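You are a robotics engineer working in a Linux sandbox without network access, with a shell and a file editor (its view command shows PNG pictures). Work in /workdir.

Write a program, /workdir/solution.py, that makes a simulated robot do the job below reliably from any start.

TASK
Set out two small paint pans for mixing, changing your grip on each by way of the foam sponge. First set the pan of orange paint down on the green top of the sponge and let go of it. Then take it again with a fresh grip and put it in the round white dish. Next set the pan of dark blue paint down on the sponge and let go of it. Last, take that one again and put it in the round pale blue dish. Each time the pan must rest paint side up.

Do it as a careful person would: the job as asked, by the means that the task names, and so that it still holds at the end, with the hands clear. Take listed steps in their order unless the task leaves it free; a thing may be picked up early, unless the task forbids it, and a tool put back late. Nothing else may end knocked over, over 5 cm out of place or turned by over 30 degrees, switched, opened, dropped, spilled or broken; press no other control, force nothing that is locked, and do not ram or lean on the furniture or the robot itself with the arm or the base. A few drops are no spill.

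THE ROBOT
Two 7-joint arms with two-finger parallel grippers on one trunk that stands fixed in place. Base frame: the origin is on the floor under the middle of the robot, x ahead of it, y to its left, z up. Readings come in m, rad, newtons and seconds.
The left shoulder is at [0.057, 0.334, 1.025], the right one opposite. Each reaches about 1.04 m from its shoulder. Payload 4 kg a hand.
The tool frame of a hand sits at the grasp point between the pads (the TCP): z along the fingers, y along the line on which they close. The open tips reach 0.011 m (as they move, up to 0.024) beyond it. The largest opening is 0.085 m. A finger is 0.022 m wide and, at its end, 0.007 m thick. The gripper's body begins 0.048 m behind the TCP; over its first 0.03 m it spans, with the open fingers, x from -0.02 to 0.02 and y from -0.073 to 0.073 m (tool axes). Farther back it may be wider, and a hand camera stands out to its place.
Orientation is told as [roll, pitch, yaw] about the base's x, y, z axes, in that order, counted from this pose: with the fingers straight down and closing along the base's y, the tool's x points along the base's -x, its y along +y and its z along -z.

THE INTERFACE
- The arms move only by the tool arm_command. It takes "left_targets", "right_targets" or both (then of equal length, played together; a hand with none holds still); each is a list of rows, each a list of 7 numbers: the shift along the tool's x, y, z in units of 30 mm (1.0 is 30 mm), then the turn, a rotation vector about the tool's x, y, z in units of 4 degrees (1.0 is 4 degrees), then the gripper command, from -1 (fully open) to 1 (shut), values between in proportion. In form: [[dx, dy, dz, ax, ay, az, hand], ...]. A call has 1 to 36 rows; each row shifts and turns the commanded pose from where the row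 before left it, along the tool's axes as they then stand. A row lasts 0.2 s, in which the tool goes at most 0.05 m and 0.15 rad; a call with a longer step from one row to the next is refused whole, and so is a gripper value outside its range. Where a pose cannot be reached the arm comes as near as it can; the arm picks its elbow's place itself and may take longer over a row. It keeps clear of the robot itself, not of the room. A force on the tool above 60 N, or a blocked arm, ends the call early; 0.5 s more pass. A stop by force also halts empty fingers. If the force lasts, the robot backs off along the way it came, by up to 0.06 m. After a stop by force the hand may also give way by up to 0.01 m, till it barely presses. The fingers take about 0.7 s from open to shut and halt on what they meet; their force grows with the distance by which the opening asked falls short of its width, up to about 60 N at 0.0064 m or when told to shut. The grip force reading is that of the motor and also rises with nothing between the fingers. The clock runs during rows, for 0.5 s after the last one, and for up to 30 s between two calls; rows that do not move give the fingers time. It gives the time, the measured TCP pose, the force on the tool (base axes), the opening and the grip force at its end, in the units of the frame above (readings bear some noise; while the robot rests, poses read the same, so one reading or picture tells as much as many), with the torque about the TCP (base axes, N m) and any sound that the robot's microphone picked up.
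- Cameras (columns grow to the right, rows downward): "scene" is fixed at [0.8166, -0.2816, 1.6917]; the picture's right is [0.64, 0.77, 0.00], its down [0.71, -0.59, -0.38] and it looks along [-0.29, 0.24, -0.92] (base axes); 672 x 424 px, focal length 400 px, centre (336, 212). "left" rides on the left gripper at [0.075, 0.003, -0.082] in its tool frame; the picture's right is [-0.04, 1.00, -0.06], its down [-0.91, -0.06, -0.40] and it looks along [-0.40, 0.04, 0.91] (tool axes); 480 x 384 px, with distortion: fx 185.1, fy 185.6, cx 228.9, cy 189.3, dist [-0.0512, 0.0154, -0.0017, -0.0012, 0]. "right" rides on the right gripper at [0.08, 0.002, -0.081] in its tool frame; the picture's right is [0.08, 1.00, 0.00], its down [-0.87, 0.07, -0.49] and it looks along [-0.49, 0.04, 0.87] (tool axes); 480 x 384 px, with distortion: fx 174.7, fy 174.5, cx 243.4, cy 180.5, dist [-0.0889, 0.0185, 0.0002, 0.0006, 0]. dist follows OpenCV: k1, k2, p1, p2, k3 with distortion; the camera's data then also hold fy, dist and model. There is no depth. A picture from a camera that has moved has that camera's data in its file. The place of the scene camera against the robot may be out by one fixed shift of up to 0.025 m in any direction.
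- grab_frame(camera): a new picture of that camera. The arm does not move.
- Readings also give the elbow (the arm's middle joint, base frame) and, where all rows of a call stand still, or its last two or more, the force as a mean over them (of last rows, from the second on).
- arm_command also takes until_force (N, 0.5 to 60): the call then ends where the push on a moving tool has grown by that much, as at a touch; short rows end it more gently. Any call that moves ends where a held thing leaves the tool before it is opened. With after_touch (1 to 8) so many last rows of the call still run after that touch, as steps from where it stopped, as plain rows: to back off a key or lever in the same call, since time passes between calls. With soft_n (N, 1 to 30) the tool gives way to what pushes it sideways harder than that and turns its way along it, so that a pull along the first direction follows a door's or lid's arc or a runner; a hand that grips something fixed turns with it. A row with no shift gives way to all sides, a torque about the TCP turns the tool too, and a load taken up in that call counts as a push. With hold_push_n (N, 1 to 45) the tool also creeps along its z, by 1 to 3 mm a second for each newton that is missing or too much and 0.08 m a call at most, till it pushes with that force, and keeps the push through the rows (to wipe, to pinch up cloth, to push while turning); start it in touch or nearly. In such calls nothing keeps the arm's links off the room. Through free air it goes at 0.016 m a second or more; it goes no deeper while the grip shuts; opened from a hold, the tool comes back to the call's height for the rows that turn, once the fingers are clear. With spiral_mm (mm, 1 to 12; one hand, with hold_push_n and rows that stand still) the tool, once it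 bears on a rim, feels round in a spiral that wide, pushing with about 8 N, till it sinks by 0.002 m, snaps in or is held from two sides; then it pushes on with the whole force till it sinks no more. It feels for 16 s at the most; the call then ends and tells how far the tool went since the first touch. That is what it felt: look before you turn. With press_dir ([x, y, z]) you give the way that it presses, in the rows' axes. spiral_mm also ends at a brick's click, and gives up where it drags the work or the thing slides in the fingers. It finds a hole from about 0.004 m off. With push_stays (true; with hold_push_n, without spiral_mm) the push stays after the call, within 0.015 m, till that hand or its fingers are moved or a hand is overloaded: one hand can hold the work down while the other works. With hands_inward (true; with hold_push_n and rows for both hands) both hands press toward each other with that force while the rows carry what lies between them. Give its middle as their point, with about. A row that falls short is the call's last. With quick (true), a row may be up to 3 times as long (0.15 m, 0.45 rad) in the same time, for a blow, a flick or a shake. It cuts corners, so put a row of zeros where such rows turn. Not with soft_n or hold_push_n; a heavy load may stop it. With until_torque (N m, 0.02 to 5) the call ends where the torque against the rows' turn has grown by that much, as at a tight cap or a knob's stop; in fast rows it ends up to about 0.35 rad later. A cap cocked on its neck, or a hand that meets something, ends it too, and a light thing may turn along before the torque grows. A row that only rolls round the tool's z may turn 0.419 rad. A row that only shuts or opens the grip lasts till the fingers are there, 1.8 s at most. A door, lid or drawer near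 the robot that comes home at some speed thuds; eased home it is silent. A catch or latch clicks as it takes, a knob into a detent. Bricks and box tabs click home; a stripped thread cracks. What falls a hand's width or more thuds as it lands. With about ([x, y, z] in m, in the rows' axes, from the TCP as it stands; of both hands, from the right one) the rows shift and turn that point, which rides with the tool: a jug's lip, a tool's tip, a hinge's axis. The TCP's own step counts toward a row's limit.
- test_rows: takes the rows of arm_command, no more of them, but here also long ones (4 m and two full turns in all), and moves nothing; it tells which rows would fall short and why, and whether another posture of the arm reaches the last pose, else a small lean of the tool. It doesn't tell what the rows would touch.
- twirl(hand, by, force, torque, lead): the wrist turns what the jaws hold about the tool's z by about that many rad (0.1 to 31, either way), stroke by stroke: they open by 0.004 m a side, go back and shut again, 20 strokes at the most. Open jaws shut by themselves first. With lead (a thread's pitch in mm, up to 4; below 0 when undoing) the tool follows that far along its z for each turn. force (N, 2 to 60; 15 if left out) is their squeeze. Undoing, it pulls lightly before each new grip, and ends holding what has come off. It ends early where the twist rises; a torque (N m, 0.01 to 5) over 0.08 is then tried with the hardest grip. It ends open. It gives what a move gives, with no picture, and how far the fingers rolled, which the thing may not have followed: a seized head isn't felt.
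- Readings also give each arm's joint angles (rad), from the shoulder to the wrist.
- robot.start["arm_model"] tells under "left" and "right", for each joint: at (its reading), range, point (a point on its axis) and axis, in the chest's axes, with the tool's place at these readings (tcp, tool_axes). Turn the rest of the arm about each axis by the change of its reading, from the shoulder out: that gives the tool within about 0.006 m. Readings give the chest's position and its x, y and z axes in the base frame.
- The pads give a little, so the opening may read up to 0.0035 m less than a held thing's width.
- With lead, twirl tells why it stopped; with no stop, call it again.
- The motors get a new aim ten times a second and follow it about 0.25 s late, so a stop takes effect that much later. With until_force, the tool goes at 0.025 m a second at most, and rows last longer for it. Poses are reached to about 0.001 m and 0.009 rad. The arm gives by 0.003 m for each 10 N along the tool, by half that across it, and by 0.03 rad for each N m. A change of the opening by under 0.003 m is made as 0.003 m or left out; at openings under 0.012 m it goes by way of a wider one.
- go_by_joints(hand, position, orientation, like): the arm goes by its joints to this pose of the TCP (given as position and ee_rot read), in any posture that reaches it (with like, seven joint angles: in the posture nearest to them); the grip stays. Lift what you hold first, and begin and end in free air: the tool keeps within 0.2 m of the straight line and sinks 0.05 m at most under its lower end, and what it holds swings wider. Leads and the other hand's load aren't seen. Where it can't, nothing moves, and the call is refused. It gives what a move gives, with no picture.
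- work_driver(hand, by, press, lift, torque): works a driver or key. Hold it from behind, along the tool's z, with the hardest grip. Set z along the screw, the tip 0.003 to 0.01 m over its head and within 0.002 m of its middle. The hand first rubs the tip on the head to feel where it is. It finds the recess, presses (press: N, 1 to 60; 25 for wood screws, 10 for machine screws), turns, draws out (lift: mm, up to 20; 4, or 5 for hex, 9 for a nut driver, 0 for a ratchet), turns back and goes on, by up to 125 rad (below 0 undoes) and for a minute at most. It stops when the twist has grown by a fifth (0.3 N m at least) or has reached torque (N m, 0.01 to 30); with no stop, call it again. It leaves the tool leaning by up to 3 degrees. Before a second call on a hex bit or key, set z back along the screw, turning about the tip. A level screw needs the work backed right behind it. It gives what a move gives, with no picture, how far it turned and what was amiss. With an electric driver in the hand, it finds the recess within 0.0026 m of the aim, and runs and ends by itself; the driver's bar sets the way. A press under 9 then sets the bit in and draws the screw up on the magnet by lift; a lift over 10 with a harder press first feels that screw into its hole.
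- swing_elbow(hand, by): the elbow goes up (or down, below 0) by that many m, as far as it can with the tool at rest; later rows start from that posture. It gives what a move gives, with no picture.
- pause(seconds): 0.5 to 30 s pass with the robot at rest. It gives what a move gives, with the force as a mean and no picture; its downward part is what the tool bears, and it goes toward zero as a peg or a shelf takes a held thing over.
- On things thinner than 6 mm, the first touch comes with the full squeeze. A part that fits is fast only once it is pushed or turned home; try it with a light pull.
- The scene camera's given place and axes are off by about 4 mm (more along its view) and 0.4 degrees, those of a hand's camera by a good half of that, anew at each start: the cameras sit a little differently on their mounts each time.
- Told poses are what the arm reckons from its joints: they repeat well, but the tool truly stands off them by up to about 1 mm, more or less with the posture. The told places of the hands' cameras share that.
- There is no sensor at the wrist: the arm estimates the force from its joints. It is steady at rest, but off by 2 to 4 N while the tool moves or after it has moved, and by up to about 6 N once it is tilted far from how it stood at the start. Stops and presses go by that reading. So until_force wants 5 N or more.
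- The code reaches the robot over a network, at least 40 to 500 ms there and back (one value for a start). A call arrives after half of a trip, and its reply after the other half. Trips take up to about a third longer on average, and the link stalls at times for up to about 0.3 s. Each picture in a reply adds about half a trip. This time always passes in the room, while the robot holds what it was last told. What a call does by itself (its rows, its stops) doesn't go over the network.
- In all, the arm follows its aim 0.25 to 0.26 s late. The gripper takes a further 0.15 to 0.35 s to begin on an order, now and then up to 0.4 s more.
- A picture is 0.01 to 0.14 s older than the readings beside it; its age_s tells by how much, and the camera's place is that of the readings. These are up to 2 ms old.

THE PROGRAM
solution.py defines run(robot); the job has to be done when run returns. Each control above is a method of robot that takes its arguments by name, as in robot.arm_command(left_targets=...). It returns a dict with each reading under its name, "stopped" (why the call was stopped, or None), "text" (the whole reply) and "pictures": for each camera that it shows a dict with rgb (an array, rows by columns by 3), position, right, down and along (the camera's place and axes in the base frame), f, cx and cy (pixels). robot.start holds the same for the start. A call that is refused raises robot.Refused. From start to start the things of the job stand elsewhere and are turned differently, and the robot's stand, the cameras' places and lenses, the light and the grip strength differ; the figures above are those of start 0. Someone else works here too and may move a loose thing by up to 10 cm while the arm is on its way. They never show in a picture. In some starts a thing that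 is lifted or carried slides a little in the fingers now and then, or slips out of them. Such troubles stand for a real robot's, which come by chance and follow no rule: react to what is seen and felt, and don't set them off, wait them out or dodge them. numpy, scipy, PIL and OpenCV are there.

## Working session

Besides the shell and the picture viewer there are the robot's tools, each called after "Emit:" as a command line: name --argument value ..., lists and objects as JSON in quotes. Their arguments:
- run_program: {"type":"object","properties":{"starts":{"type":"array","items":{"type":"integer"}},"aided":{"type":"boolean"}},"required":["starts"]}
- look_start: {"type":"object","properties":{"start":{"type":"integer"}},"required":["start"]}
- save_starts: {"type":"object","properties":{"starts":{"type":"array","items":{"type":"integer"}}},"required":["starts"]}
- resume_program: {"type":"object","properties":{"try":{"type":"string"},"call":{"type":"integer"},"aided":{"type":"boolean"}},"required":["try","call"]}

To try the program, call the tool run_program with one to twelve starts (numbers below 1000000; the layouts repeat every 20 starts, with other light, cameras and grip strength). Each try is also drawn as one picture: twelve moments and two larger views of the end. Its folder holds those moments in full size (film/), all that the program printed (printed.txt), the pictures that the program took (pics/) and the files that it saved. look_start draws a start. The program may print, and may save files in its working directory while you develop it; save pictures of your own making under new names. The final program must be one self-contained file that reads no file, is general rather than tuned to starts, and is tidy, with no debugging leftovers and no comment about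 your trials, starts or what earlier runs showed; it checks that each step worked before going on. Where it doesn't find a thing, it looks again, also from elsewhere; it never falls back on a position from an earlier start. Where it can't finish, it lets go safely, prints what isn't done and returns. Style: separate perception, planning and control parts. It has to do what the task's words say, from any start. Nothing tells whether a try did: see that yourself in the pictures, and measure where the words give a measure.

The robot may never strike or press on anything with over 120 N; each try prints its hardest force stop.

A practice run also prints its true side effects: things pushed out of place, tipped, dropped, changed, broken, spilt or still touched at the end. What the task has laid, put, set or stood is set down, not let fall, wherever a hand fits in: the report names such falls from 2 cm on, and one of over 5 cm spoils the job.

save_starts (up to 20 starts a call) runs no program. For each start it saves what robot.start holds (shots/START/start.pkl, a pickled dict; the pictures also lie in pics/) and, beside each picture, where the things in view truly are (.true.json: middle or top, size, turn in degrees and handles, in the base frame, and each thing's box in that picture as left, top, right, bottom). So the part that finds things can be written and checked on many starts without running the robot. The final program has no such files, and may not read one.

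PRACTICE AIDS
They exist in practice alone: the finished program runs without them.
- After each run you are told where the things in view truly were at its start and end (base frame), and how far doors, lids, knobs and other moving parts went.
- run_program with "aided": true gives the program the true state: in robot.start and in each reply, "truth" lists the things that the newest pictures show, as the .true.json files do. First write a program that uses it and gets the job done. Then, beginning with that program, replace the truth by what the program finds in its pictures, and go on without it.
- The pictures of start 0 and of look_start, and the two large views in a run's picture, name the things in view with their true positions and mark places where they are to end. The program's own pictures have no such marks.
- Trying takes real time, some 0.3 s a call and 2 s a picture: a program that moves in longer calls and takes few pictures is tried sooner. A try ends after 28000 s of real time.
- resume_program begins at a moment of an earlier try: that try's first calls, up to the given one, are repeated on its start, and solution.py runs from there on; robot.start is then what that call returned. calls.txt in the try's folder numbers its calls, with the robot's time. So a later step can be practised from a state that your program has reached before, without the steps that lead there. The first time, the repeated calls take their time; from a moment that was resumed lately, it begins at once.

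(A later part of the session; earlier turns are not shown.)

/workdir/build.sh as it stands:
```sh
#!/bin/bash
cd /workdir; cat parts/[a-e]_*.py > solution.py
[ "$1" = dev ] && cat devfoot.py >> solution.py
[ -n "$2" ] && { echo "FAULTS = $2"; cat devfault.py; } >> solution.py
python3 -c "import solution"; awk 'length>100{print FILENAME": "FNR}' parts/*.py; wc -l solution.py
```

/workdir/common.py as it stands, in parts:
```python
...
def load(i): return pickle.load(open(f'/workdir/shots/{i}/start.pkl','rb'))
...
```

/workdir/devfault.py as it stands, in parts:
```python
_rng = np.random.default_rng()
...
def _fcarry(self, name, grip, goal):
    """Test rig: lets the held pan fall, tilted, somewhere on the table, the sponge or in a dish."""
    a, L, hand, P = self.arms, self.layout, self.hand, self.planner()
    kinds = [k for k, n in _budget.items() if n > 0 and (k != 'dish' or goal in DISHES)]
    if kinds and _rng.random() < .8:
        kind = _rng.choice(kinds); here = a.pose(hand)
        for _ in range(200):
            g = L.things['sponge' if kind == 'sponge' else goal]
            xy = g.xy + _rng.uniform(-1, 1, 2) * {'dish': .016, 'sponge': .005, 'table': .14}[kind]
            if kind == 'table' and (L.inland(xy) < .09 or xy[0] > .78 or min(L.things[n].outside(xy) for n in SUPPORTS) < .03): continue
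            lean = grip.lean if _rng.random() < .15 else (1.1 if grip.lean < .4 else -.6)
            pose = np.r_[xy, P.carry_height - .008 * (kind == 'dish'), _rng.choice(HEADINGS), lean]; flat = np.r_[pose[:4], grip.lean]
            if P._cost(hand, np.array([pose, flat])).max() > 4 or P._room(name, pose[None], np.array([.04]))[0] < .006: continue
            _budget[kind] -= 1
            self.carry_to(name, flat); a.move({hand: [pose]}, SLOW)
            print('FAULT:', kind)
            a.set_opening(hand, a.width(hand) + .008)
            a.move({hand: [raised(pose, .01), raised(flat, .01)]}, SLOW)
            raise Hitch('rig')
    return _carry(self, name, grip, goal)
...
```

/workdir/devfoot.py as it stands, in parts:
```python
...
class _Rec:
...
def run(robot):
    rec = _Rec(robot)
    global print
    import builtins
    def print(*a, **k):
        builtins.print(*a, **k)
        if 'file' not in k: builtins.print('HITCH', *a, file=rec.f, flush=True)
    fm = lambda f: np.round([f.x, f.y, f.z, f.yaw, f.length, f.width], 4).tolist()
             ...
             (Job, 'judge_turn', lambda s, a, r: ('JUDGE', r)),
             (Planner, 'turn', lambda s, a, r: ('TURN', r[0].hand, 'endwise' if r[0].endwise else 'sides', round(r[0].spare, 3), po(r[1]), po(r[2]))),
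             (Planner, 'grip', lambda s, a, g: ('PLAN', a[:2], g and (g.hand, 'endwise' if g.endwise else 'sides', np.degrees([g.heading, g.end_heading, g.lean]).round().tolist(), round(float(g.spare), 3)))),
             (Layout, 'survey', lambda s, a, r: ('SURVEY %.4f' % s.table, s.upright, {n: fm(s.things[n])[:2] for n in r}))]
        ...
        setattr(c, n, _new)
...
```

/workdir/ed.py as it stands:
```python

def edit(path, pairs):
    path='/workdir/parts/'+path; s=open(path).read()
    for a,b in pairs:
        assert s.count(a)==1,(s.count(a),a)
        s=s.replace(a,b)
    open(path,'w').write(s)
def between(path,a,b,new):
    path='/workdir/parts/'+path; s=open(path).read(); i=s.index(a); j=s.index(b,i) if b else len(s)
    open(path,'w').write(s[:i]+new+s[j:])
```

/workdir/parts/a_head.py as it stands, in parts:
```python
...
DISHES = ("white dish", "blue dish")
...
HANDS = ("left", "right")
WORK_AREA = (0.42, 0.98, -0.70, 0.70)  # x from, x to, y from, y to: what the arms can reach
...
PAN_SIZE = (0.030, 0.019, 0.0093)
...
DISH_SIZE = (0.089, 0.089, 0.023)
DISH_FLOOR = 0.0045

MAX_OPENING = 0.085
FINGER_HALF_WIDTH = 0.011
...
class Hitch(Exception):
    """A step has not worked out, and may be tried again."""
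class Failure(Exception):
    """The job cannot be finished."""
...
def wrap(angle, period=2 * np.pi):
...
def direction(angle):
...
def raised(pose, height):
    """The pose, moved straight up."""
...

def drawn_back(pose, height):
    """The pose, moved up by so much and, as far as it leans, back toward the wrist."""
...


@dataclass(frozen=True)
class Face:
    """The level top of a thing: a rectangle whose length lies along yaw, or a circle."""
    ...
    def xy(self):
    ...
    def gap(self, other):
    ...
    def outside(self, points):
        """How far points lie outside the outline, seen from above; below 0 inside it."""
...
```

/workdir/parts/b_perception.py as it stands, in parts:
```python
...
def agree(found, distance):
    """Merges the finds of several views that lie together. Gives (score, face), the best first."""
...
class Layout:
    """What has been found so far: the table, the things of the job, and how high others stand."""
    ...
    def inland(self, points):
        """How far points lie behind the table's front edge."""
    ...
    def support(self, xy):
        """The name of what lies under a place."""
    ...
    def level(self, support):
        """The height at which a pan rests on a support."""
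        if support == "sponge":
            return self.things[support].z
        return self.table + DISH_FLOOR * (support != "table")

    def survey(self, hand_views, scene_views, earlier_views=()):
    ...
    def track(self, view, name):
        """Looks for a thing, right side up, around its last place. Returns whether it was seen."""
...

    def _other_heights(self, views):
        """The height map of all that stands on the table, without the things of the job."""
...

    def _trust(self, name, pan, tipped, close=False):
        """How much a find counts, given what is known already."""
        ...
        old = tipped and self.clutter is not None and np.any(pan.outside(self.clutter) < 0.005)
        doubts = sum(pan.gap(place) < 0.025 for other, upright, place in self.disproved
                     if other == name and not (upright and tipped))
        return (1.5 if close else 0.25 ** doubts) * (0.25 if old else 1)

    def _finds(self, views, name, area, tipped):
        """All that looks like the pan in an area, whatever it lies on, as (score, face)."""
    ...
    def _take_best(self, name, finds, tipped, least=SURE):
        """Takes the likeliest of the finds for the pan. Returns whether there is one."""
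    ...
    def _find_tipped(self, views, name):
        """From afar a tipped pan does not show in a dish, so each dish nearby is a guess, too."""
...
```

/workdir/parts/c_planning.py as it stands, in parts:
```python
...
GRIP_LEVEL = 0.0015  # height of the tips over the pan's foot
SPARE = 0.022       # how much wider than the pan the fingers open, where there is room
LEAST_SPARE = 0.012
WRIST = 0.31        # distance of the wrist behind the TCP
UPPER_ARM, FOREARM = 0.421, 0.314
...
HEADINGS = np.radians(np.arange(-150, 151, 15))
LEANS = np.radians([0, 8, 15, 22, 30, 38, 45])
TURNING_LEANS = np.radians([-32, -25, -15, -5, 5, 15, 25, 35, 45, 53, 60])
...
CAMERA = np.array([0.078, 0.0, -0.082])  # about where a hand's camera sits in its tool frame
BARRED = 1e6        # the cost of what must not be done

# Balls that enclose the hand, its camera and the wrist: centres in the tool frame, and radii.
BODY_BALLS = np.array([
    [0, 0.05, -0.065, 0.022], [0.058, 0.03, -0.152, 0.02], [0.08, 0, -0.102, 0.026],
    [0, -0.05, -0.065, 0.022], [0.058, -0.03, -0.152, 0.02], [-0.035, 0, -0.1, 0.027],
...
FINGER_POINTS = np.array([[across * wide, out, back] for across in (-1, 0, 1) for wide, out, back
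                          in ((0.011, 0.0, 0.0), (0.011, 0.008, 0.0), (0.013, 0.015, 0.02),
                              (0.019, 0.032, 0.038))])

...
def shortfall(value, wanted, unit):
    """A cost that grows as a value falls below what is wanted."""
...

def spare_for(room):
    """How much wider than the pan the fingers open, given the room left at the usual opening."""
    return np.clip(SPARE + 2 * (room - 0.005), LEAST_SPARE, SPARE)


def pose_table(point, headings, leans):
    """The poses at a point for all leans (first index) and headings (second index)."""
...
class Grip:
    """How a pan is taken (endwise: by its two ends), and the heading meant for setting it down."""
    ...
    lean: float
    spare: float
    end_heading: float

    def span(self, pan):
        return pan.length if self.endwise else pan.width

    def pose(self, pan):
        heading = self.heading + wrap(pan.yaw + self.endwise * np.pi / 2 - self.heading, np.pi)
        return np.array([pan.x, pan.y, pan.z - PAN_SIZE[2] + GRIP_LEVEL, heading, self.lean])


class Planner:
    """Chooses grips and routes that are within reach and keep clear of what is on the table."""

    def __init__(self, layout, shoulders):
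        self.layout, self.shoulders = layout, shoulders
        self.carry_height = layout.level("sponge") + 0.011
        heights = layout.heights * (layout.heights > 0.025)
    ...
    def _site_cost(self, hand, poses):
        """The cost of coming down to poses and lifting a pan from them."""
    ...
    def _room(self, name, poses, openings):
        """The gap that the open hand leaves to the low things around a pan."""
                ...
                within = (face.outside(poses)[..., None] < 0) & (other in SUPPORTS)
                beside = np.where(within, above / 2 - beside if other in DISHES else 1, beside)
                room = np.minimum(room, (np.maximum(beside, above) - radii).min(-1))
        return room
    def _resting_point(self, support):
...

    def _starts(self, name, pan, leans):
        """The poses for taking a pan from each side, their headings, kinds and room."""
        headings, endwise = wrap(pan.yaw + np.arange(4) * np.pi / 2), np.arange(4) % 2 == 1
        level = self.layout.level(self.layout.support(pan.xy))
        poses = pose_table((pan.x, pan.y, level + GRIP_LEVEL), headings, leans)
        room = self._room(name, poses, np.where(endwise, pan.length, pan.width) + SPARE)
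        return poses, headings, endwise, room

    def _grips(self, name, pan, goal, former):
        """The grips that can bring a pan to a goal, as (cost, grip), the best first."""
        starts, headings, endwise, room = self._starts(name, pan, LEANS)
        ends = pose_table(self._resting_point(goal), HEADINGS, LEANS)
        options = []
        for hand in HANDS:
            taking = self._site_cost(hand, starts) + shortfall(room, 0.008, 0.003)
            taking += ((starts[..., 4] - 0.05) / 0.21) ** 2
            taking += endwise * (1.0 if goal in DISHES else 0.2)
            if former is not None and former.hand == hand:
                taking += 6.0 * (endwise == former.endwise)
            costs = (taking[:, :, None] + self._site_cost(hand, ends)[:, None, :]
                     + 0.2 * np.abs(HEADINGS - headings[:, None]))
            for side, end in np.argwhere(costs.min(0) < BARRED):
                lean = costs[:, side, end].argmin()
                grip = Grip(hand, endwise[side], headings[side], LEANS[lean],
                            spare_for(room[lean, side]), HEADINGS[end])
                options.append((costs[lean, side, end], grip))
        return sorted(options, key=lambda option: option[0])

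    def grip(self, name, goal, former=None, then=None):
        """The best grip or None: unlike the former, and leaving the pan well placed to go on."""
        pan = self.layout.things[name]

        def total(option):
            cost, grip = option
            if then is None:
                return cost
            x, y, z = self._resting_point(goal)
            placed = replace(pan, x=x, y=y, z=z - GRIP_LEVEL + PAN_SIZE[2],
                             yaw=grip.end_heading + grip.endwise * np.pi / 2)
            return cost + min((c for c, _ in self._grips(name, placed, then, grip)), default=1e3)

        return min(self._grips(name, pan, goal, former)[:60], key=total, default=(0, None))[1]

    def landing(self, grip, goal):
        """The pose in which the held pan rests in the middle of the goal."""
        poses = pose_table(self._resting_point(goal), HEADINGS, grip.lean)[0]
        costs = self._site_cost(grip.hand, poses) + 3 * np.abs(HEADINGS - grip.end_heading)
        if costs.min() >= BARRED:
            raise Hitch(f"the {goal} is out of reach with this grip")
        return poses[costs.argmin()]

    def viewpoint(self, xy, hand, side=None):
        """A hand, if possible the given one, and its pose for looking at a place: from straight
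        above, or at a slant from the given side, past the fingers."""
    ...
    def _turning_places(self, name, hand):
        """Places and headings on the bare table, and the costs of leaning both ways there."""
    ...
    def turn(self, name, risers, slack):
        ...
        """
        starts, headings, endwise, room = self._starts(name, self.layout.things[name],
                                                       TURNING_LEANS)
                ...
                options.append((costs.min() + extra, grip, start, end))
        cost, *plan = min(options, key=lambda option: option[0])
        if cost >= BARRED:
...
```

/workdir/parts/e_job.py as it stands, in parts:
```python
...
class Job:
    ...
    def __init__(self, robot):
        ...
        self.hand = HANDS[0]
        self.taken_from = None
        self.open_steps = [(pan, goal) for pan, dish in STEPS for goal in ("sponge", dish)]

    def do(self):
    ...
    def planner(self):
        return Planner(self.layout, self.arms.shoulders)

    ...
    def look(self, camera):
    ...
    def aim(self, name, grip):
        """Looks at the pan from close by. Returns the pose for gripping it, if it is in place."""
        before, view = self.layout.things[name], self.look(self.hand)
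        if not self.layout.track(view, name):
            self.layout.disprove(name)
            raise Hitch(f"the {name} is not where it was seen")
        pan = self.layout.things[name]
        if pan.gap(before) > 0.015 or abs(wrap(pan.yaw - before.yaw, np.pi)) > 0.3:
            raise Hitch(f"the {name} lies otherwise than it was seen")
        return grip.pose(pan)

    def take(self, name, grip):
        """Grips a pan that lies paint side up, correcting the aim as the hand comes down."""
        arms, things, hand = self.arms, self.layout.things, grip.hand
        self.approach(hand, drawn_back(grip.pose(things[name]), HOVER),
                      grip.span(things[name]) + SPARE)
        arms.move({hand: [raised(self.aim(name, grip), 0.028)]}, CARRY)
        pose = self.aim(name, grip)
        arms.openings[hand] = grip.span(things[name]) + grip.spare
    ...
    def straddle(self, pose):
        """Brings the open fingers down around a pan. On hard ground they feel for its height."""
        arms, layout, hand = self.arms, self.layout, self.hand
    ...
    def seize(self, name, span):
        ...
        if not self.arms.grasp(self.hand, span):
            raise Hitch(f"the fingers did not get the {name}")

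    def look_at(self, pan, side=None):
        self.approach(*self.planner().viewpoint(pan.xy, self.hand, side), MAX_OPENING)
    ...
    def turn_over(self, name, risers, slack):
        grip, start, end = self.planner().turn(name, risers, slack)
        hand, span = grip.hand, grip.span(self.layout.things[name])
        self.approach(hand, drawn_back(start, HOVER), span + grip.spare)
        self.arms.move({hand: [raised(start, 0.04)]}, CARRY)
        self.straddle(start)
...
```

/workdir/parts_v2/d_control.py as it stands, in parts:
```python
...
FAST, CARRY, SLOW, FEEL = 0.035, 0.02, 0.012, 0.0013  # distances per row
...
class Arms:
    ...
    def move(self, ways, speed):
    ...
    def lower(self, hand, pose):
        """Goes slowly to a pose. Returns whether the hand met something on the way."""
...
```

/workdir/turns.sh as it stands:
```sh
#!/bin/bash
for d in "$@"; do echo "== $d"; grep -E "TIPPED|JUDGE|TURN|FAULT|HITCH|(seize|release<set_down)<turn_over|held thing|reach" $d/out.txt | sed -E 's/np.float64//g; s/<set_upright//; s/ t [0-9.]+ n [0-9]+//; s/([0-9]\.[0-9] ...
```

```bash
cd /workdir && python3 - <<'E'
from ed import *
between('a_head.py','def drawn_back','@dataclass(frozen=True)\nclass Face','''def advanced(pose, distance):
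    """The pose, moved along its heading."""
    pose = np.array(pose, float)
    pose[..., :3] += distance * direction(pose[..., 3])
    return pose


def drawn_back(pose, height):
    """The pose, moved up by so much and, as far as it leans, back toward the wrist."""
    return advanced(raised(pose, height), -height * np.sin(pose[..., 4:]))


''')
edit('c_planning.py',[
("""LEAST_SPARE = 0.012
""","""RELEASE = 0.012     # how far the fingers open to let go
"""),
("""BARRED = 1e6        # the cost of what must not be done
""","""BARRED = 1e6        # the cost of what must not be done

# Ways to fit the fingers into a tight place: less spare opening, and pads off the pan's middle.
FITS = tuple(product((SPARE, 0.015, 0.01), (0.0, -0.008, 0.008)))
"""),
("""                          in ((0.011, 0.0, 0.0), (0.011, 0.008, 0.0), (0.013, 0.015, 0.02),
                              (0.019, 0.032, 0.038))])""",
"""                          in ((0.011, 0.0, 0.0), (0.011, 0.007, 0.0), (0.012, 0.011, 0.01),
                              (0.013, 0.015, 0.02), (0.016, 0.024, 0.029), (0.019, 0.032, 0.038))])"""),
("""def spare_for(room):
    \"\"\"How much wider than the pan the fingers open, given the room left at the usual opening.\"\"\"
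    return np.clip(SPARE + 2 * (room - 0.005), LEAST_SPARE, SPARE)


""",""),
("""    spare: float
    end_heading: float
""","""    spare: float
    offset: float
    end_heading: float
"""),
("""        return np.array([pan.x, pan.y, pan.z - PAN_SIZE[2] + GRIP_LEVEL, heading, self.lean])
""","""        return advanced([pan.x, pan.y, pan.z - PAN_SIZE[2] + GRIP_LEVEL, heading, self.lean],
                        self.offset)
"""),
("""                beside = np.where(within, above / 2 - beside if other in DISHES else 1, beside)
""","""                to_wall = DISH_FLARE * above - beside if other in DISHES else 1
                beside = np.where(within, to_wall, beside)
"""),
("""        return poses[costs.argmin()]

    def viewpoint""","""        return advanced(poses[costs.argmin()], grip.offset)

    def viewpoint"""),
])
edit('a_head.py',[("DISH_FLOOR = 0.0045\n","DISH_FLOOR = 0.0045\nDISH_FLARE = 0.75                      # how far a dish's wall goes outward as it rises by 1\n")])
between('c_planning.py','    def _starts','    def grip(self','''    def _starts(self, name, pan, leans):
        """The poses for taking a pan from each side with each lean, which sides are its ends, and
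        for each pose the best of the FITS and its cost."""
        headings, endwise = wrap(pan.yaw + np.arange(4) * np.pi / 2), np.arange(4) % 2 == 1
        level = self.layout.level(self.layout.support(pan.xy))
        poses = pose_table((pan.x, pan.y, level + GRIP_LEVEL), headings, leans)
        spans, costs = np.where(endwise, pan.length, pan.width), []
        for spare, offset in FITS:
            room = self._room(name, advanced(poses, offset), spans + spare)
            costs.append(shortfall(room, 0.008, 0.0025) + BARRED * (room < -0.008)
                         + shortfall(spare, SPARE, 0.008) + 200 * abs(offset))
        return poses, endwise, np.argmin(costs, 0), np.min(costs, 0)

    def _grips(self, name, pan, goal, former):
        """The grips that can bring a pan to a goal, as (cost, grip), the best first."""
        starts, endwise, fit, tightness = self._starts(name, pan, LEANS)
        ends = pose_table(self._resting_point(goal), HEADINGS, LEANS)
        options = []
        for hand in HANDS:
            taking = self._site_cost(hand, starts) + tightness
            taking += ((starts[..., 4] - 0.05) / 0.21) ** 2
            taking += endwise * (1.0 if goal in DISHES else 0.2)
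            if former is not None and former.hand == hand:
                taking += 6.0 * (endwise == former.endwise)
            costs = (taking[:, :, None] + self._site_cost(hand, ends)[:, None, :]
                     + 0.2 * np.abs(HEADINGS - starts[..., 3:4]))
            for side, end in np.argwhere(costs.min(0) < BARRED):
                lean = costs[:, side, end].argmin()
                grip = Grip(hand, endwise[side], *starts[lean, side, 3:], *FITS[fit[lean, side]],
                            HEADINGS[end])
                options.append((costs[lean, side, end], grip))
        return sorted(options, key=lambda option: option[0])

''')
between('c_planning.py','        starts, headings, endwise, room = self._starts(name, self.layout.things[name],','        cost, *plan','''        pan = self.layout.things[name]
        starts, endwise, fit, tightness = self._starts(name, pan, TURNING_LEANS)
        in_dish = self.layout.support(pan.xy) in DISHES
        options = []
        for hand in HANDS:
            places, placing = self._turning_places(name, hand)
            taking = self._site_cost(hand, starts) + tightness
            for (lean, side), sense in product(np.ndindex(taking.shape), (-1, 0, 1)):
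                start, (spare, offset) = starts[lean, side], FITS[fit[lean, side]]
                costs = taking[lean, side] + placing + np.abs(places[:, 3] - start[3])
                end = np.r_[places[costs.argmin()],
                            np.clip(start[4] + sense * np.pi / 2, *TURNING_LEANS[[0, -1]])]
                if sense == 0:
                    end[3] -= np.sign(end[3]) * np.pi / 2 * (not endwise[side])
                    extra = 15 + (start[4] / 0.25) ** 2 + self._site_cost(hand, end)
                elif (endwise[side] and not offset and not in_dish
                      and any(sense * np.cos(start[3] - riser) > 0 for riser in risers)):
                    extra = 15 * shortfall(abs(end[4] - start[4]), np.pi / 2, slack)
                else:
                    continue
                grip = Grip(hand, endwise[side], *start[3:], spare, offset, end[3])
                options.append((costs.min() + extra, grip, advanced(start, 0.003 * sense), end))
''')
edit('b_perception.py',[
("""    def _other_heights(self, views):""","""    def doubts(self, name, pan, tipped=False):
        \"\"\"How often a close look has missed the pan at a place.\"\"\"
        return sum(pan.gap(place) < 0.025 for other, upright, place in self.disproved
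                   if other == name and not (upright and tipped))

    def _other_heights(self, views):"""),
("""        doubts = sum(pan.gap(place) < 0.025 for other, upright, place in self.disproved
                     if other == name and not (upright and tipped))
        return (1.5 if close else 0.25 ** doubts) * (0.25 if old else 1)
""","""        return (1.5 if close else 0.25 ** self.doubts(name, pan, tipped)) * (0.25 if old else 1)
""")])
edit('e_job.py',[
("""        \"\"\"Looks at the pan from close by. Returns the pose for gripping it, if it is in place.\"\"\"
        before, view = self.layout.things[name], self.look(self.hand)
        if not self.layout.track(view, name):
""","""        \"\"\"Looks at the pan from close by. Returns the pose for gripping it, if it is in place.

        A pan that was missed here before, and then found again, is only hidden from this side.
        \"\"\"
        before, view = self.layout.things[name], self.look(self.hand)
        if not self.layout.track(view, name) and not self.layout.doubts(name, before):
"""),
("""        if support == "sponge":
            arms.lower(hand, pose)
            return
""","""        if support in DISHES and layout.inland(layout.things[support].xy) < 0.025:
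            raise Failure(f"the {support} stands too near the edge to reach into it")
        if support == "sponge" or (support in DISHES and layout.table_felt):
            arms.lower(hand, raised(pose, 0.0015 * (support in DISHES)))
            return
"""),
("""Brings the open fingers down around a pan. On hard ground they feel for its height.""","""Brings the open fingers down around a pan. On the table they feel for its height."""),
("LEAST_SPARE","RELEASE"),
])
E
sed -i 's/round(float(g.spare), 3))/g.spare, g.offset)/; s/round(r\[0\].spare, 3)/r[0].spare, r[0].offset/' devfoot.py
./build.sh dev; python3 - <<'E'
from dev import *
o=[]
for d in sorted(glob.glob('runs/00[678]*')+glob.glob('runs/01[56]*')):
    log=pickle.load(open(d+'/log.pkl','rb'))
    for e in log:
        if len(e)>2 and e[2]['edge']:
            L=Layout(0); L.edge=e[2]['edge']; o.append((round(min(L.inland(Face(**e[2]['things'][n]).xy) for n in DISHES),3).item(),d[-2:])); break
print(sorted(o))
E
grep -n "^249\|^248\|^250" runs/016_start36/out.txt | cut -c1-120; sed -n '248,251p' runs/016_start36/calls.txt | cut -c1-100
```

```text
1593 solution.py
[(0.041, '16'), (0.042, '37'), (0.045, '17'), (0.047, '36'), (0.053, '31'), (0.054, '34'), (0.055, '14'), (0.055, '14'), (0.055, '34'), (0.059, '15'), (0.059, '35'), (0.064, '32'), (0.072, '12'), (0.072, '12'), (0.075, 't0'), (0.085, '10'), (0.085, '30'), (0.086, '19'), (0.087, 't5'), (0.132, '13'), (0.136, '33'), (0.138, '21'), (0.148, '18'), (0.148, 't9')]
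361:248  r t 511.1 n 1 [0.669 0.006 0.769] h105 l22 F4 w 0.036 gf0   
363:249 draw_back<let_go r t 512.5 n 4 [ 0.675 -0.015  0.826] h105 l22 F3 w 0.036 gf0   
364:250 pic spot<find right
248 511.1 s arm_command
249 512.5 s arm_command
250 512.5 s grab_frame
251 513.1 s grab_frame
```

```bash
cd /workdir && python3 - <<'E'
from ed import *
between('b_perception.py','    def _find_tipped','    def _track_sponge','''    def _find_tipped(self, views, name):
        """From afar a tipped pan does not show in a dish, so each dish is a guess, too."""
        finds = agree(self._finds(views, name, WORK_AREA, tipped=True), 0.015)
        for dish in filter(None, map(self.things.get, DISHES)):
            guess = Face(dish.x, dish.y, dish.z, 0.0, *PAN_SIZE[:2])
            finds.append((0.4 * self._trust(name, guess, tipped=True), guess))
        return self._take_best(name, finds, tipped=True)

''')
E
./build.sh dev
```

```text
1591 solution.py
```

Emit:
resume_program --try "016_start36" --call 249 --aided true

```text
start 36: the program ran to its end; ended at 965 s after 207 calls; force stops 0; side effects: pan gamboge tipped; picture: runs/017_start36/film.png
truly, at the start (base frame, m): gamboge pan middle [0.621, 0.252, 0.703], turned 166.0 degrees; sponge middle [0.664, 0.168, 0.714]; mixing dish middle [0.647, 0.008, 0.71], turned 94.0 degrees; ultramarine pan middle [0.714, 0.402, 0.703], turned -28.0 degrees; mixing dish middle [0.748, -0.129, 0.71], turned 1.0 degrees; permanent rose pan middle [0.778, 0.264, 0.703], turned 1.0 degrees; brush drawer middle [0.756, 0.45, 0.614], slid to 0.0 (shut 0.0, open 0.307)
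truly, at the end (base frame, m): gamboge pan middle [0.635, 0.052, 0.707], turned 81.0 degrees; sponge middle [0.664, 0.168, 0.714]; mixing dish middle [0.632, 0.035, 0.71], turned 86.0 degrees; ultramarine pan middle [0.714, 0.402, 0.703], turned -28.0 degrees; mixing dish middle [0.748, -0.129, 0.71], turned 1.0 degrees; measuring jug middle [0.752, -0.379, 0.764], turned -114.0 degrees; permanent rose pan middle [0.778, 0.264, 0.703], turned 1.0 degrees
truly, parts that move: brush drawer slides from 0 (shut) to 307 (open) mm: 0 at the start, 0 to 0 on the way, 0 at the end; paint tin lid turns from 0 (shut) to 180 (open) degrees: -0 at the start, -0 to -0 on the way, -0 at the end; paint drawer slides from 0 (shut) to 307 (open) mm: 0 at the start, 0 to 0 on the way, 0 at the end; round paintbrush bristles turns from 0 (shut) to 55 (open) degrees: 0 at the start, 0 to 0 on the way, 0 at the end
Bringing the orange pan to the sponge: the fingers did not get the orange pan
Bringing the orange pan to the sponge: the fingers did not get the orange pan
Bringing the orange pan to the sponge: the fingers did not get the orange pan
Bringing the orange pan to the sponge: the fingers did not get the orange pan
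Bringing the orange pan to the sponge: the fingers did not get the orange pan
Bringing the orange pan to the sponge: the fingers did not get the orange pan
Bringing the orange pan to the sponge: the fingers did not get the orange pan
Bringing the orange pan to the sponge: the fingers did not get the orange pan
Bringing the orange pan to the sponge: the fingers did not get the orange pan
Bringing the orange pan to the sponge: the fingers did not get the orange pan
Stopped: the orange pan did not get to the sponge in 10 attempts
Not done: setting the orange pan down on the sponge
Not done: setting the orange pan down on the white dish
Not done: setting the blue pan down on the sponge
Not done: setting the blue pan down on the blue dish
```

Emit:
resume_program --try "016_start34" --call 109 --aided true

```text
start 34: the program ran to its end; ended at 380 s after 96 calls; force stops 0; side effects: none; picture: runs/018_start34/film.png
truly, at the start (base frame, m): gamboge pan middle [0.641, 0.138, 0.722], turned 34.0 degrees; sponge middle [0.707, 0.022, 0.734]; mixing dish middle [0.606, -0.062, 0.729], turned 18.0 degrees; ultramarine pan middle [0.731, 0.269, 0.722], turned 99.0 degrees; mixing dish middle [0.66, -0.327, 0.729], turned 71.0 degrees; permanent rose pan middle [0.74, 0.183, 0.722], turned -53.0 degrees; brush pot middle [0.748, 0.421, 0.77], turned -79.0 degrees; paint drawer middle [0.759, -0.247, 0.63], slid to 0.0 (shut 0.0, open 0.317)
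truly, at the end (base frame, m): gamboge pan middle [0.61, -0.058, 0.726], turned 105.0 degrees; sponge middle [0.709, 0.022, 0.734]; mixing dish middle [0.61, -0.061, 0.729], turned 18.0 degrees; ultramarine pan middle [0.661, -0.324, 0.726], turned 105.0 degrees; mixing dish middle [0.66, -0.327, 0.729], turned 71.0 degrees; brush pot middle [0.748, 0.421, 0.77], turned -79.0 degrees
truly, parts that move: paint drawer slides from 0 (shut) to 317 (open) mm: 0 at the start, 0 to 0 on the way, 0 at the end; brush drawer slides from 0 (shut) to 317 (open) mm: 0 at the start, 0 to 0 on the way, 0 at the end; paint tin lid turns from 0 (shut) to 180 (open) degrees: -0 at the start, -0 to -0 on the way, -0 at the end; round paintbrush bristles turns from 0 (shut) to 55 (open) degrees: 0 at the start, 0 to 0 on the way, 0 at the end; black paintbrush bristles turns from 0 (shut) to 55 (open) degrees: 0 at the start, 0 to 0 on the way, 0 at the end; small paintbrush bristles turns from 0 (shut) to 55 (open) degrees: 0 at the start, 0 to 0 on the way, 0 at the end
Bringing the blue pan to the sponge: the blue pan is not where it was seen
```

```bash
cd /workdir && grep -E "SURVEY|TIPPED|TURN|straddle|seize|table" runs/017_start36/out.txt | sed -E 's/<set_upright//; s/ t [0-9.]+ n [0-9]+//' | cut -c1-170 | head -42
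```

```text
SURVEY 0.6974 {'blue pan': True, 'rose pan': True, 'orange pan': False} {'white dish': [0.6576, 0.0363], 'orange pan': [0.6576, 0.0363], 'rose pan': [0.7794, 0.2687], 'sp
     TIPPED orange pan [0.6475, 0.0521, 0.7112, 0.6545, 0.03, 0.019]
     TIPPED orange pan [0.6492, 0.0516, 0.7112, 0.6545, 0.03, 0.019]
TURN left endwise 0.01 0.008 ([0.649, 0.052, 0.703], [-52.0, 25.0]) ([0.69, 0.35, 0.699], [-75.0, 25.0])
12 straddle<turn_over l [0.646 0.056 0.752] h-52 l25 F2 w 0.0405 gf0   
13 straddle<turn_over l [0.647 0.056 0.737] h-52 l25 F2 w 0.04 gf0 row 15 (left hand): the force on the tool ch  [('gamb', [0.646, 0.046, 0.711], 124.0, 154)]
14 straddle<turn_over l [0.647 0.055 0.736] h-52 l25 F2 w 0.0405 gf0 row 6 (left hand): the force on the tool cha  [('gamb', [0.648, 0.046, 0.711], 114.0, 152)]
15 straddle<turn_over l [0.645 0.056 0.74 ] h-53 l25 F1 w 0.0405 gf0   [('gamb', [0.646, 0.047, 0.71], 112.0, 160)]
16 seize<turn_over l [0.645 0.056 0.74 ] h-53 l25 F2 w 0.0265 gf0   [('gamb', [0.645, 0.044, 0.709], 99.0, 159)]
17 seize<turn_over l [0.645 0.056 0.74 ] h-53 l25 F2 w 0.0237 gf0   [('gamb', [0.644, 0.043, 0.709], 100.0, 159)]
18 seize<turn_over l [0.645 0.057 0.741] h-53 l25 F2 w 0.0204 gf0   [('gamb', [0.643, 0.042, 0.709], 100.0, 160)]
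SURVEY 0.6974 {'blue pan': True, 'rose pan': True, 'orange pan': False} {'white dish': [0.6463, 0.0293], 'orange pan': [0.6463, 0.0293], 'rose pan': [0.7787, 0.269], 'spo
     TIPPED orange pan [0.6453, 0.0468, 0.7112, 0.1309, 0.03, 0.019]
     TIPPED orange pan [0.6469, 0.0467, 0.7112, 0.1309, 0.03, 0.019]
TURN left endwise 0.01 0.008 ([0.647, 0.047, 0.703], [-83.0, 25.0]) ([0.66, 0.26, 0.699], [-90.0, 25.0])
34 straddle<turn_over l [0.645 0.052 0.751] h-82 l25 F1 w 0.04 gf0   
35 straddle<turn_over l [0.646 0.051 0.74 ] h-82 l25 F2 w 0.04 gf0 row 13 (left hand): the force on the tool ch  [('gamb', [0.641, 0.042, 0.71], 92.0, 162)]
36 straddle<turn_over l [0.647 0.051 0.738] h-82 l25 F2 w 0.0396 gf0 row 8 (left hand): the force on the tool cha  [('gamb', [0.641, 0.043, 0.71], 91.0, 155)]
37 straddle<turn_over l [0.646 0.051 0.737] h-82 l25 F1 w 0.04 gf0 row 4 (left hand): the force on the tool cha  [('gamb', [0.642, 0.043, 0.711], 85.0, 153)]
38 straddle<turn_over l [0.646 0.051 0.741] h-82 l25 F0 w 0.04 gf0   [('gamb', [0.642, 0.043, 0.709], 83.0, 163)]
39 seize<turn_over l [0.646 0.051 0.741] h-83 l25 F3 w 0.0272 gf0   [('gamb', [0.635, 0.04, 0.709], 85.0, 162)]
40 seize<turn_over l [0.646 0.051 0.742] h-83 l25 F2 w 0.0232 gf0   [('gamb', [0.633, 0.039, 0.709], 86.0, 161)]
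41 seize<turn_over l [0.646 0.052 0.741] h-83 l25 F2 w 0.02 gf0   [('gamb', [0.632, 0.039, 0.71], 86.0, 161)]
SURVEY 0.6974 {'blue pan': True, 'rose pan': True, 'orange pan': False} {'white dish': [0.6293, 0.023], 'orange pan': [0.6293, 0.0391], 'rose pan': [0.7788, 0.2693], 'spo
     TIPPED orange pan [0.6332, 0.0407, 0.7112, 3.0107, 0.03, 0.019]
TURN left endwise 0.01 0.008 ([0.633, 0.041, 0.703], [-98.0, -15.0]) ([0.66, 0.26, 0.699], [-90.0, -15.0])
55 straddle<turn_over l [0.633 0.037 0.751] h-97 l-15 F2 w 0.04 gf0   
56 straddle<turn_over l [0.633 0.037 0.74 ] h-97 l-15 F4 w 0.04 gf0 row 12 (left hand): the force on the tool ch  [('gamb', [0.631, 0.037, 0.707], 85.0, 180)]
57 straddle<turn_over l [0.633 0.038 0.74 ] h-97 l-15 F4 w 0.04 gf0 row 7 (left hand): the force on the tool cha  [('gamb', [0.631, 0.038, 0.707], 85.0, 180)]
58 straddle<turn_over l [0.632 0.038 0.744] h-97 l-15 F2 w 0.04 gf0   
59 seize<turn_over l [0.632 0.038 0.744] h-97 l-15 F1 w 0.0272 gf0   
60 seize<turn_over l [0.632 0.038 0.744] h-97 l-15 F1 w 0.0232 gf0   
61 seize<turn_over l [0.632 0.038 0.744] h-97 l-15 F2 w 0.02 gf0   
SURVEY 0.6974 {'blue pan': True, 'rose pan': True, 'orange pan': False} {'white dish': [0.63, 0.0236], 'orange pan': [0.6298, 0.0396], 'rose pan': [0.7785, 0.2687], 'spon
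     TIPPED orange pan [0.6338, 0.0413, 0.7112, 3.0107, 0.03, 0.019]
TURN left endwise 0.01 0.008 ([0.634, 0.041, 0.703], [-98.0, -15.0]) ([0.66, 0.26, 0.699], [-90.0, -15.0])
75 straddle<turn_over l [0.633 0.037 0.752] h-97 l-15 F1 w 0.0405 gf0   
76 straddle<turn_over l [0.634 0.038 0.74 ] h-98 l-15 F3 w 0.0405 gf1 row 15 (left hand): the force on the tool ch  [('gamb', [0.632, 0.038, 0.707], 85.0, 180)]
77 straddle<turn_over l [0.634 0.038 0.74 ] h-97 l-15 F3 w 0.0405 gf0 row 6 (left hand): the force on the tool cha  
78 straddle<turn_over l [0.633 0.038 0.744] h-98 l-15 F1 w 0.0405 gf0   [('gamb', [0.632, 0.039, 0.707], 85.0, 180)]
79 seize<turn_over l [0.633 0.038 0.744] h-98 l-15 F1 w 0.0265 gf0   
80 seize<turn_over l [0.633 0.038 0.744] h-98 l-15 F1 w 0.0232 gf0   
```

```bash
cd /workdir && python3 - <<'E'
from ed import *
edit('c_planning.py',[
("""                options.append((costs.min() + extra, grip, advanced(start, 0.003 * sense), end))
""","""                start = advanced(start, offset + 0.003 * sense)
                options.append((costs.min() + extra, grip, start, end))
"""),
("""    def __init__(self, layout, shoulders):
        self.layout, self.shoulders = layout, shoulders
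""","""    def __init__(self, layout, shoulders, failed_grips):
        self.layout, self.shoulders, self.failed_grips = layout, shoulders, failed_grips
"""),
("""        for each pose the best of the FITS and its cost.\"\"\"""","""        for each pose the best of the FITS and its cost. A side that has failed costs more.\"\"\""""),
("""        return poses, endwise, np.argmin(costs, 0), np.min(costs, 0)
""","""        failures = sum((np.cos(headings - grip.heading) > 0.7) + 0.5 * (endwise == grip.endwise)
                       for grip in self.failed_grips)
        return poses, endwise, np.argmin(costs, 0), np.min(costs, 0) + 4 * failures ** 2
"""),
])
edit('e_job.py',[
("""        self.taken_from = None
""","""        self.taken_from = None
        self.tried_grips = []  # since the last one that held
"""),
("return Planner(self.layout, self.arms.shoulders)","return Planner(self.layout, self.arms.shoulders, self.tried_grips)"),
("""        arms.move({hand: [raised(self.aim(name, grip), 0.028)]}, CARRY)
""","""        arms.move({hand: [raised(self.aim(name, grip), 0.028)]}, CARRY)
"""),
("""        arms, things, hand = self.arms, self.layout.things, grip.hand
""","""        arms, things, hand = self.arms, self.layout.things, grip.hand
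        self.tried_grips.append(grip)
"""),
("""            raise Hitch(f"the {name} lies otherwise than it was seen")
""","""            self.tried_grips.clear()
            raise Hitch(f"the {name} lies otherwise than it was seen")
"""),
("""            raise Hitch(f"the fingers did not get the {name}")
""","""            raise Hitch(f"the fingers did not get the {name}")
        self.tried_grips.clear()
"""),
("""        hand, span = grip.hand, grip.span(self.layout.things[name])
""","""        hand, span = grip.hand, grip.span(self.layout.things[name])
        self.tried_grips.append(grip)
"""),
])
E
./build.sh dev
```

```text
1599 solution.py
```

Emit:
resume_program --try "016_start36" --call 249 --aided true

```text
start 36: the program ran to its end; ended at 791 s after 152 calls; force stops 0; side effects: none; picture: runs/019_start36/film.png
truly, at the start (base frame, m): gamboge pan middle [0.621, 0.252, 0.703], turned 166.0 degrees; sponge middle [0.664, 0.168, 0.714]; mixing dish middle [0.647, 0.008, 0.71], turned 94.0 degrees; ultramarine pan middle [0.714, 0.402, 0.703], turned -28.0 degrees; mixing dish middle [0.748, -0.129, 0.71], turned 1.0 degrees; permanent rose pan middle [0.778, 0.264, 0.703], turned 1.0 degrees; brush drawer middle [0.756, 0.45, 0.614], slid to 0.0 (shut 0.0, open 0.307)
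truly, at the end (base frame, m): gamboge pan middle [0.659, 0.044, 0.707], turned -90.0 degrees; sponge middle [0.664, 0.168, 0.714]; mixing dish middle [0.658, 0.041, 0.71], turned 95.0 degrees; ultramarine pan middle [0.746, -0.127, 0.707], turned 30.0 degrees; mixing dish middle [0.748, -0.129, 0.71], turned 1.0 degrees; measuring jug middle [0.752, -0.379, 0.764], turned -114.0 degrees; permanent rose pan middle [0.778, 0.264, 0.703], turned 1.0 degrees
truly, parts that move: brush drawer slides from 0 (shut) to 307 (open) mm: 0 at the start, 0 to 0 on the way, 0 at the end; paint drawer slides from 0 (shut) to 307 (open) mm: 0 at the start, 0 to 0 on the way, 0 at the end; paint tin lid turns from 0 (shut) to 180 (open) degrees: -0 at the start, -0 to -0 on the way, -0 at the end; round paintbrush bristles turns from 0 (shut) to 55 (open) degrees: 0 at the start, 0 to 0 on the way, 0 at the end; guide pointer turns from 0 (shut) to 330 (open) degrees: 0 at the start, 0 to 0 on the way, 0 at the end
Bringing the blue pan to the sponge: the blue pan lies otherwise than it was seen
```

```bash
cd /workdir && python3 - <<'E'
s=open('devfault.py').read()
s=s.replace("xy = g.xy + _rng.uniform(-1, 1, 2) * {'dish': .016, 'sponge': .005, 'table': .14}[kind]","xy = g.xy + _rng.uniform(-1, 1, 2) * {'dish': .02, 'sponge': .02, 'table': .14, 'near': .07}[kind]")
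s=s.replace("            lean = grip.lean if","            if kind == 'near' and (L.inland(xy) < .07 or abs(g.outside(xy) - .004) > .012 or xy[0] < g.x - .01): continue\n            lean = grip.lean if kind == 'near' or")
open('devfault.py','w').write(s)
E
./build.sh dev "{'near':4,'dish':2,'sponge':2}"; grep -n "lean = " devfault.py
```

```text
1628 solution.py
17:            lean = grip.lean if kind == 'near' or _rng.random() < .15 else (1.1 if grip.lean < .4 else -.6)
```

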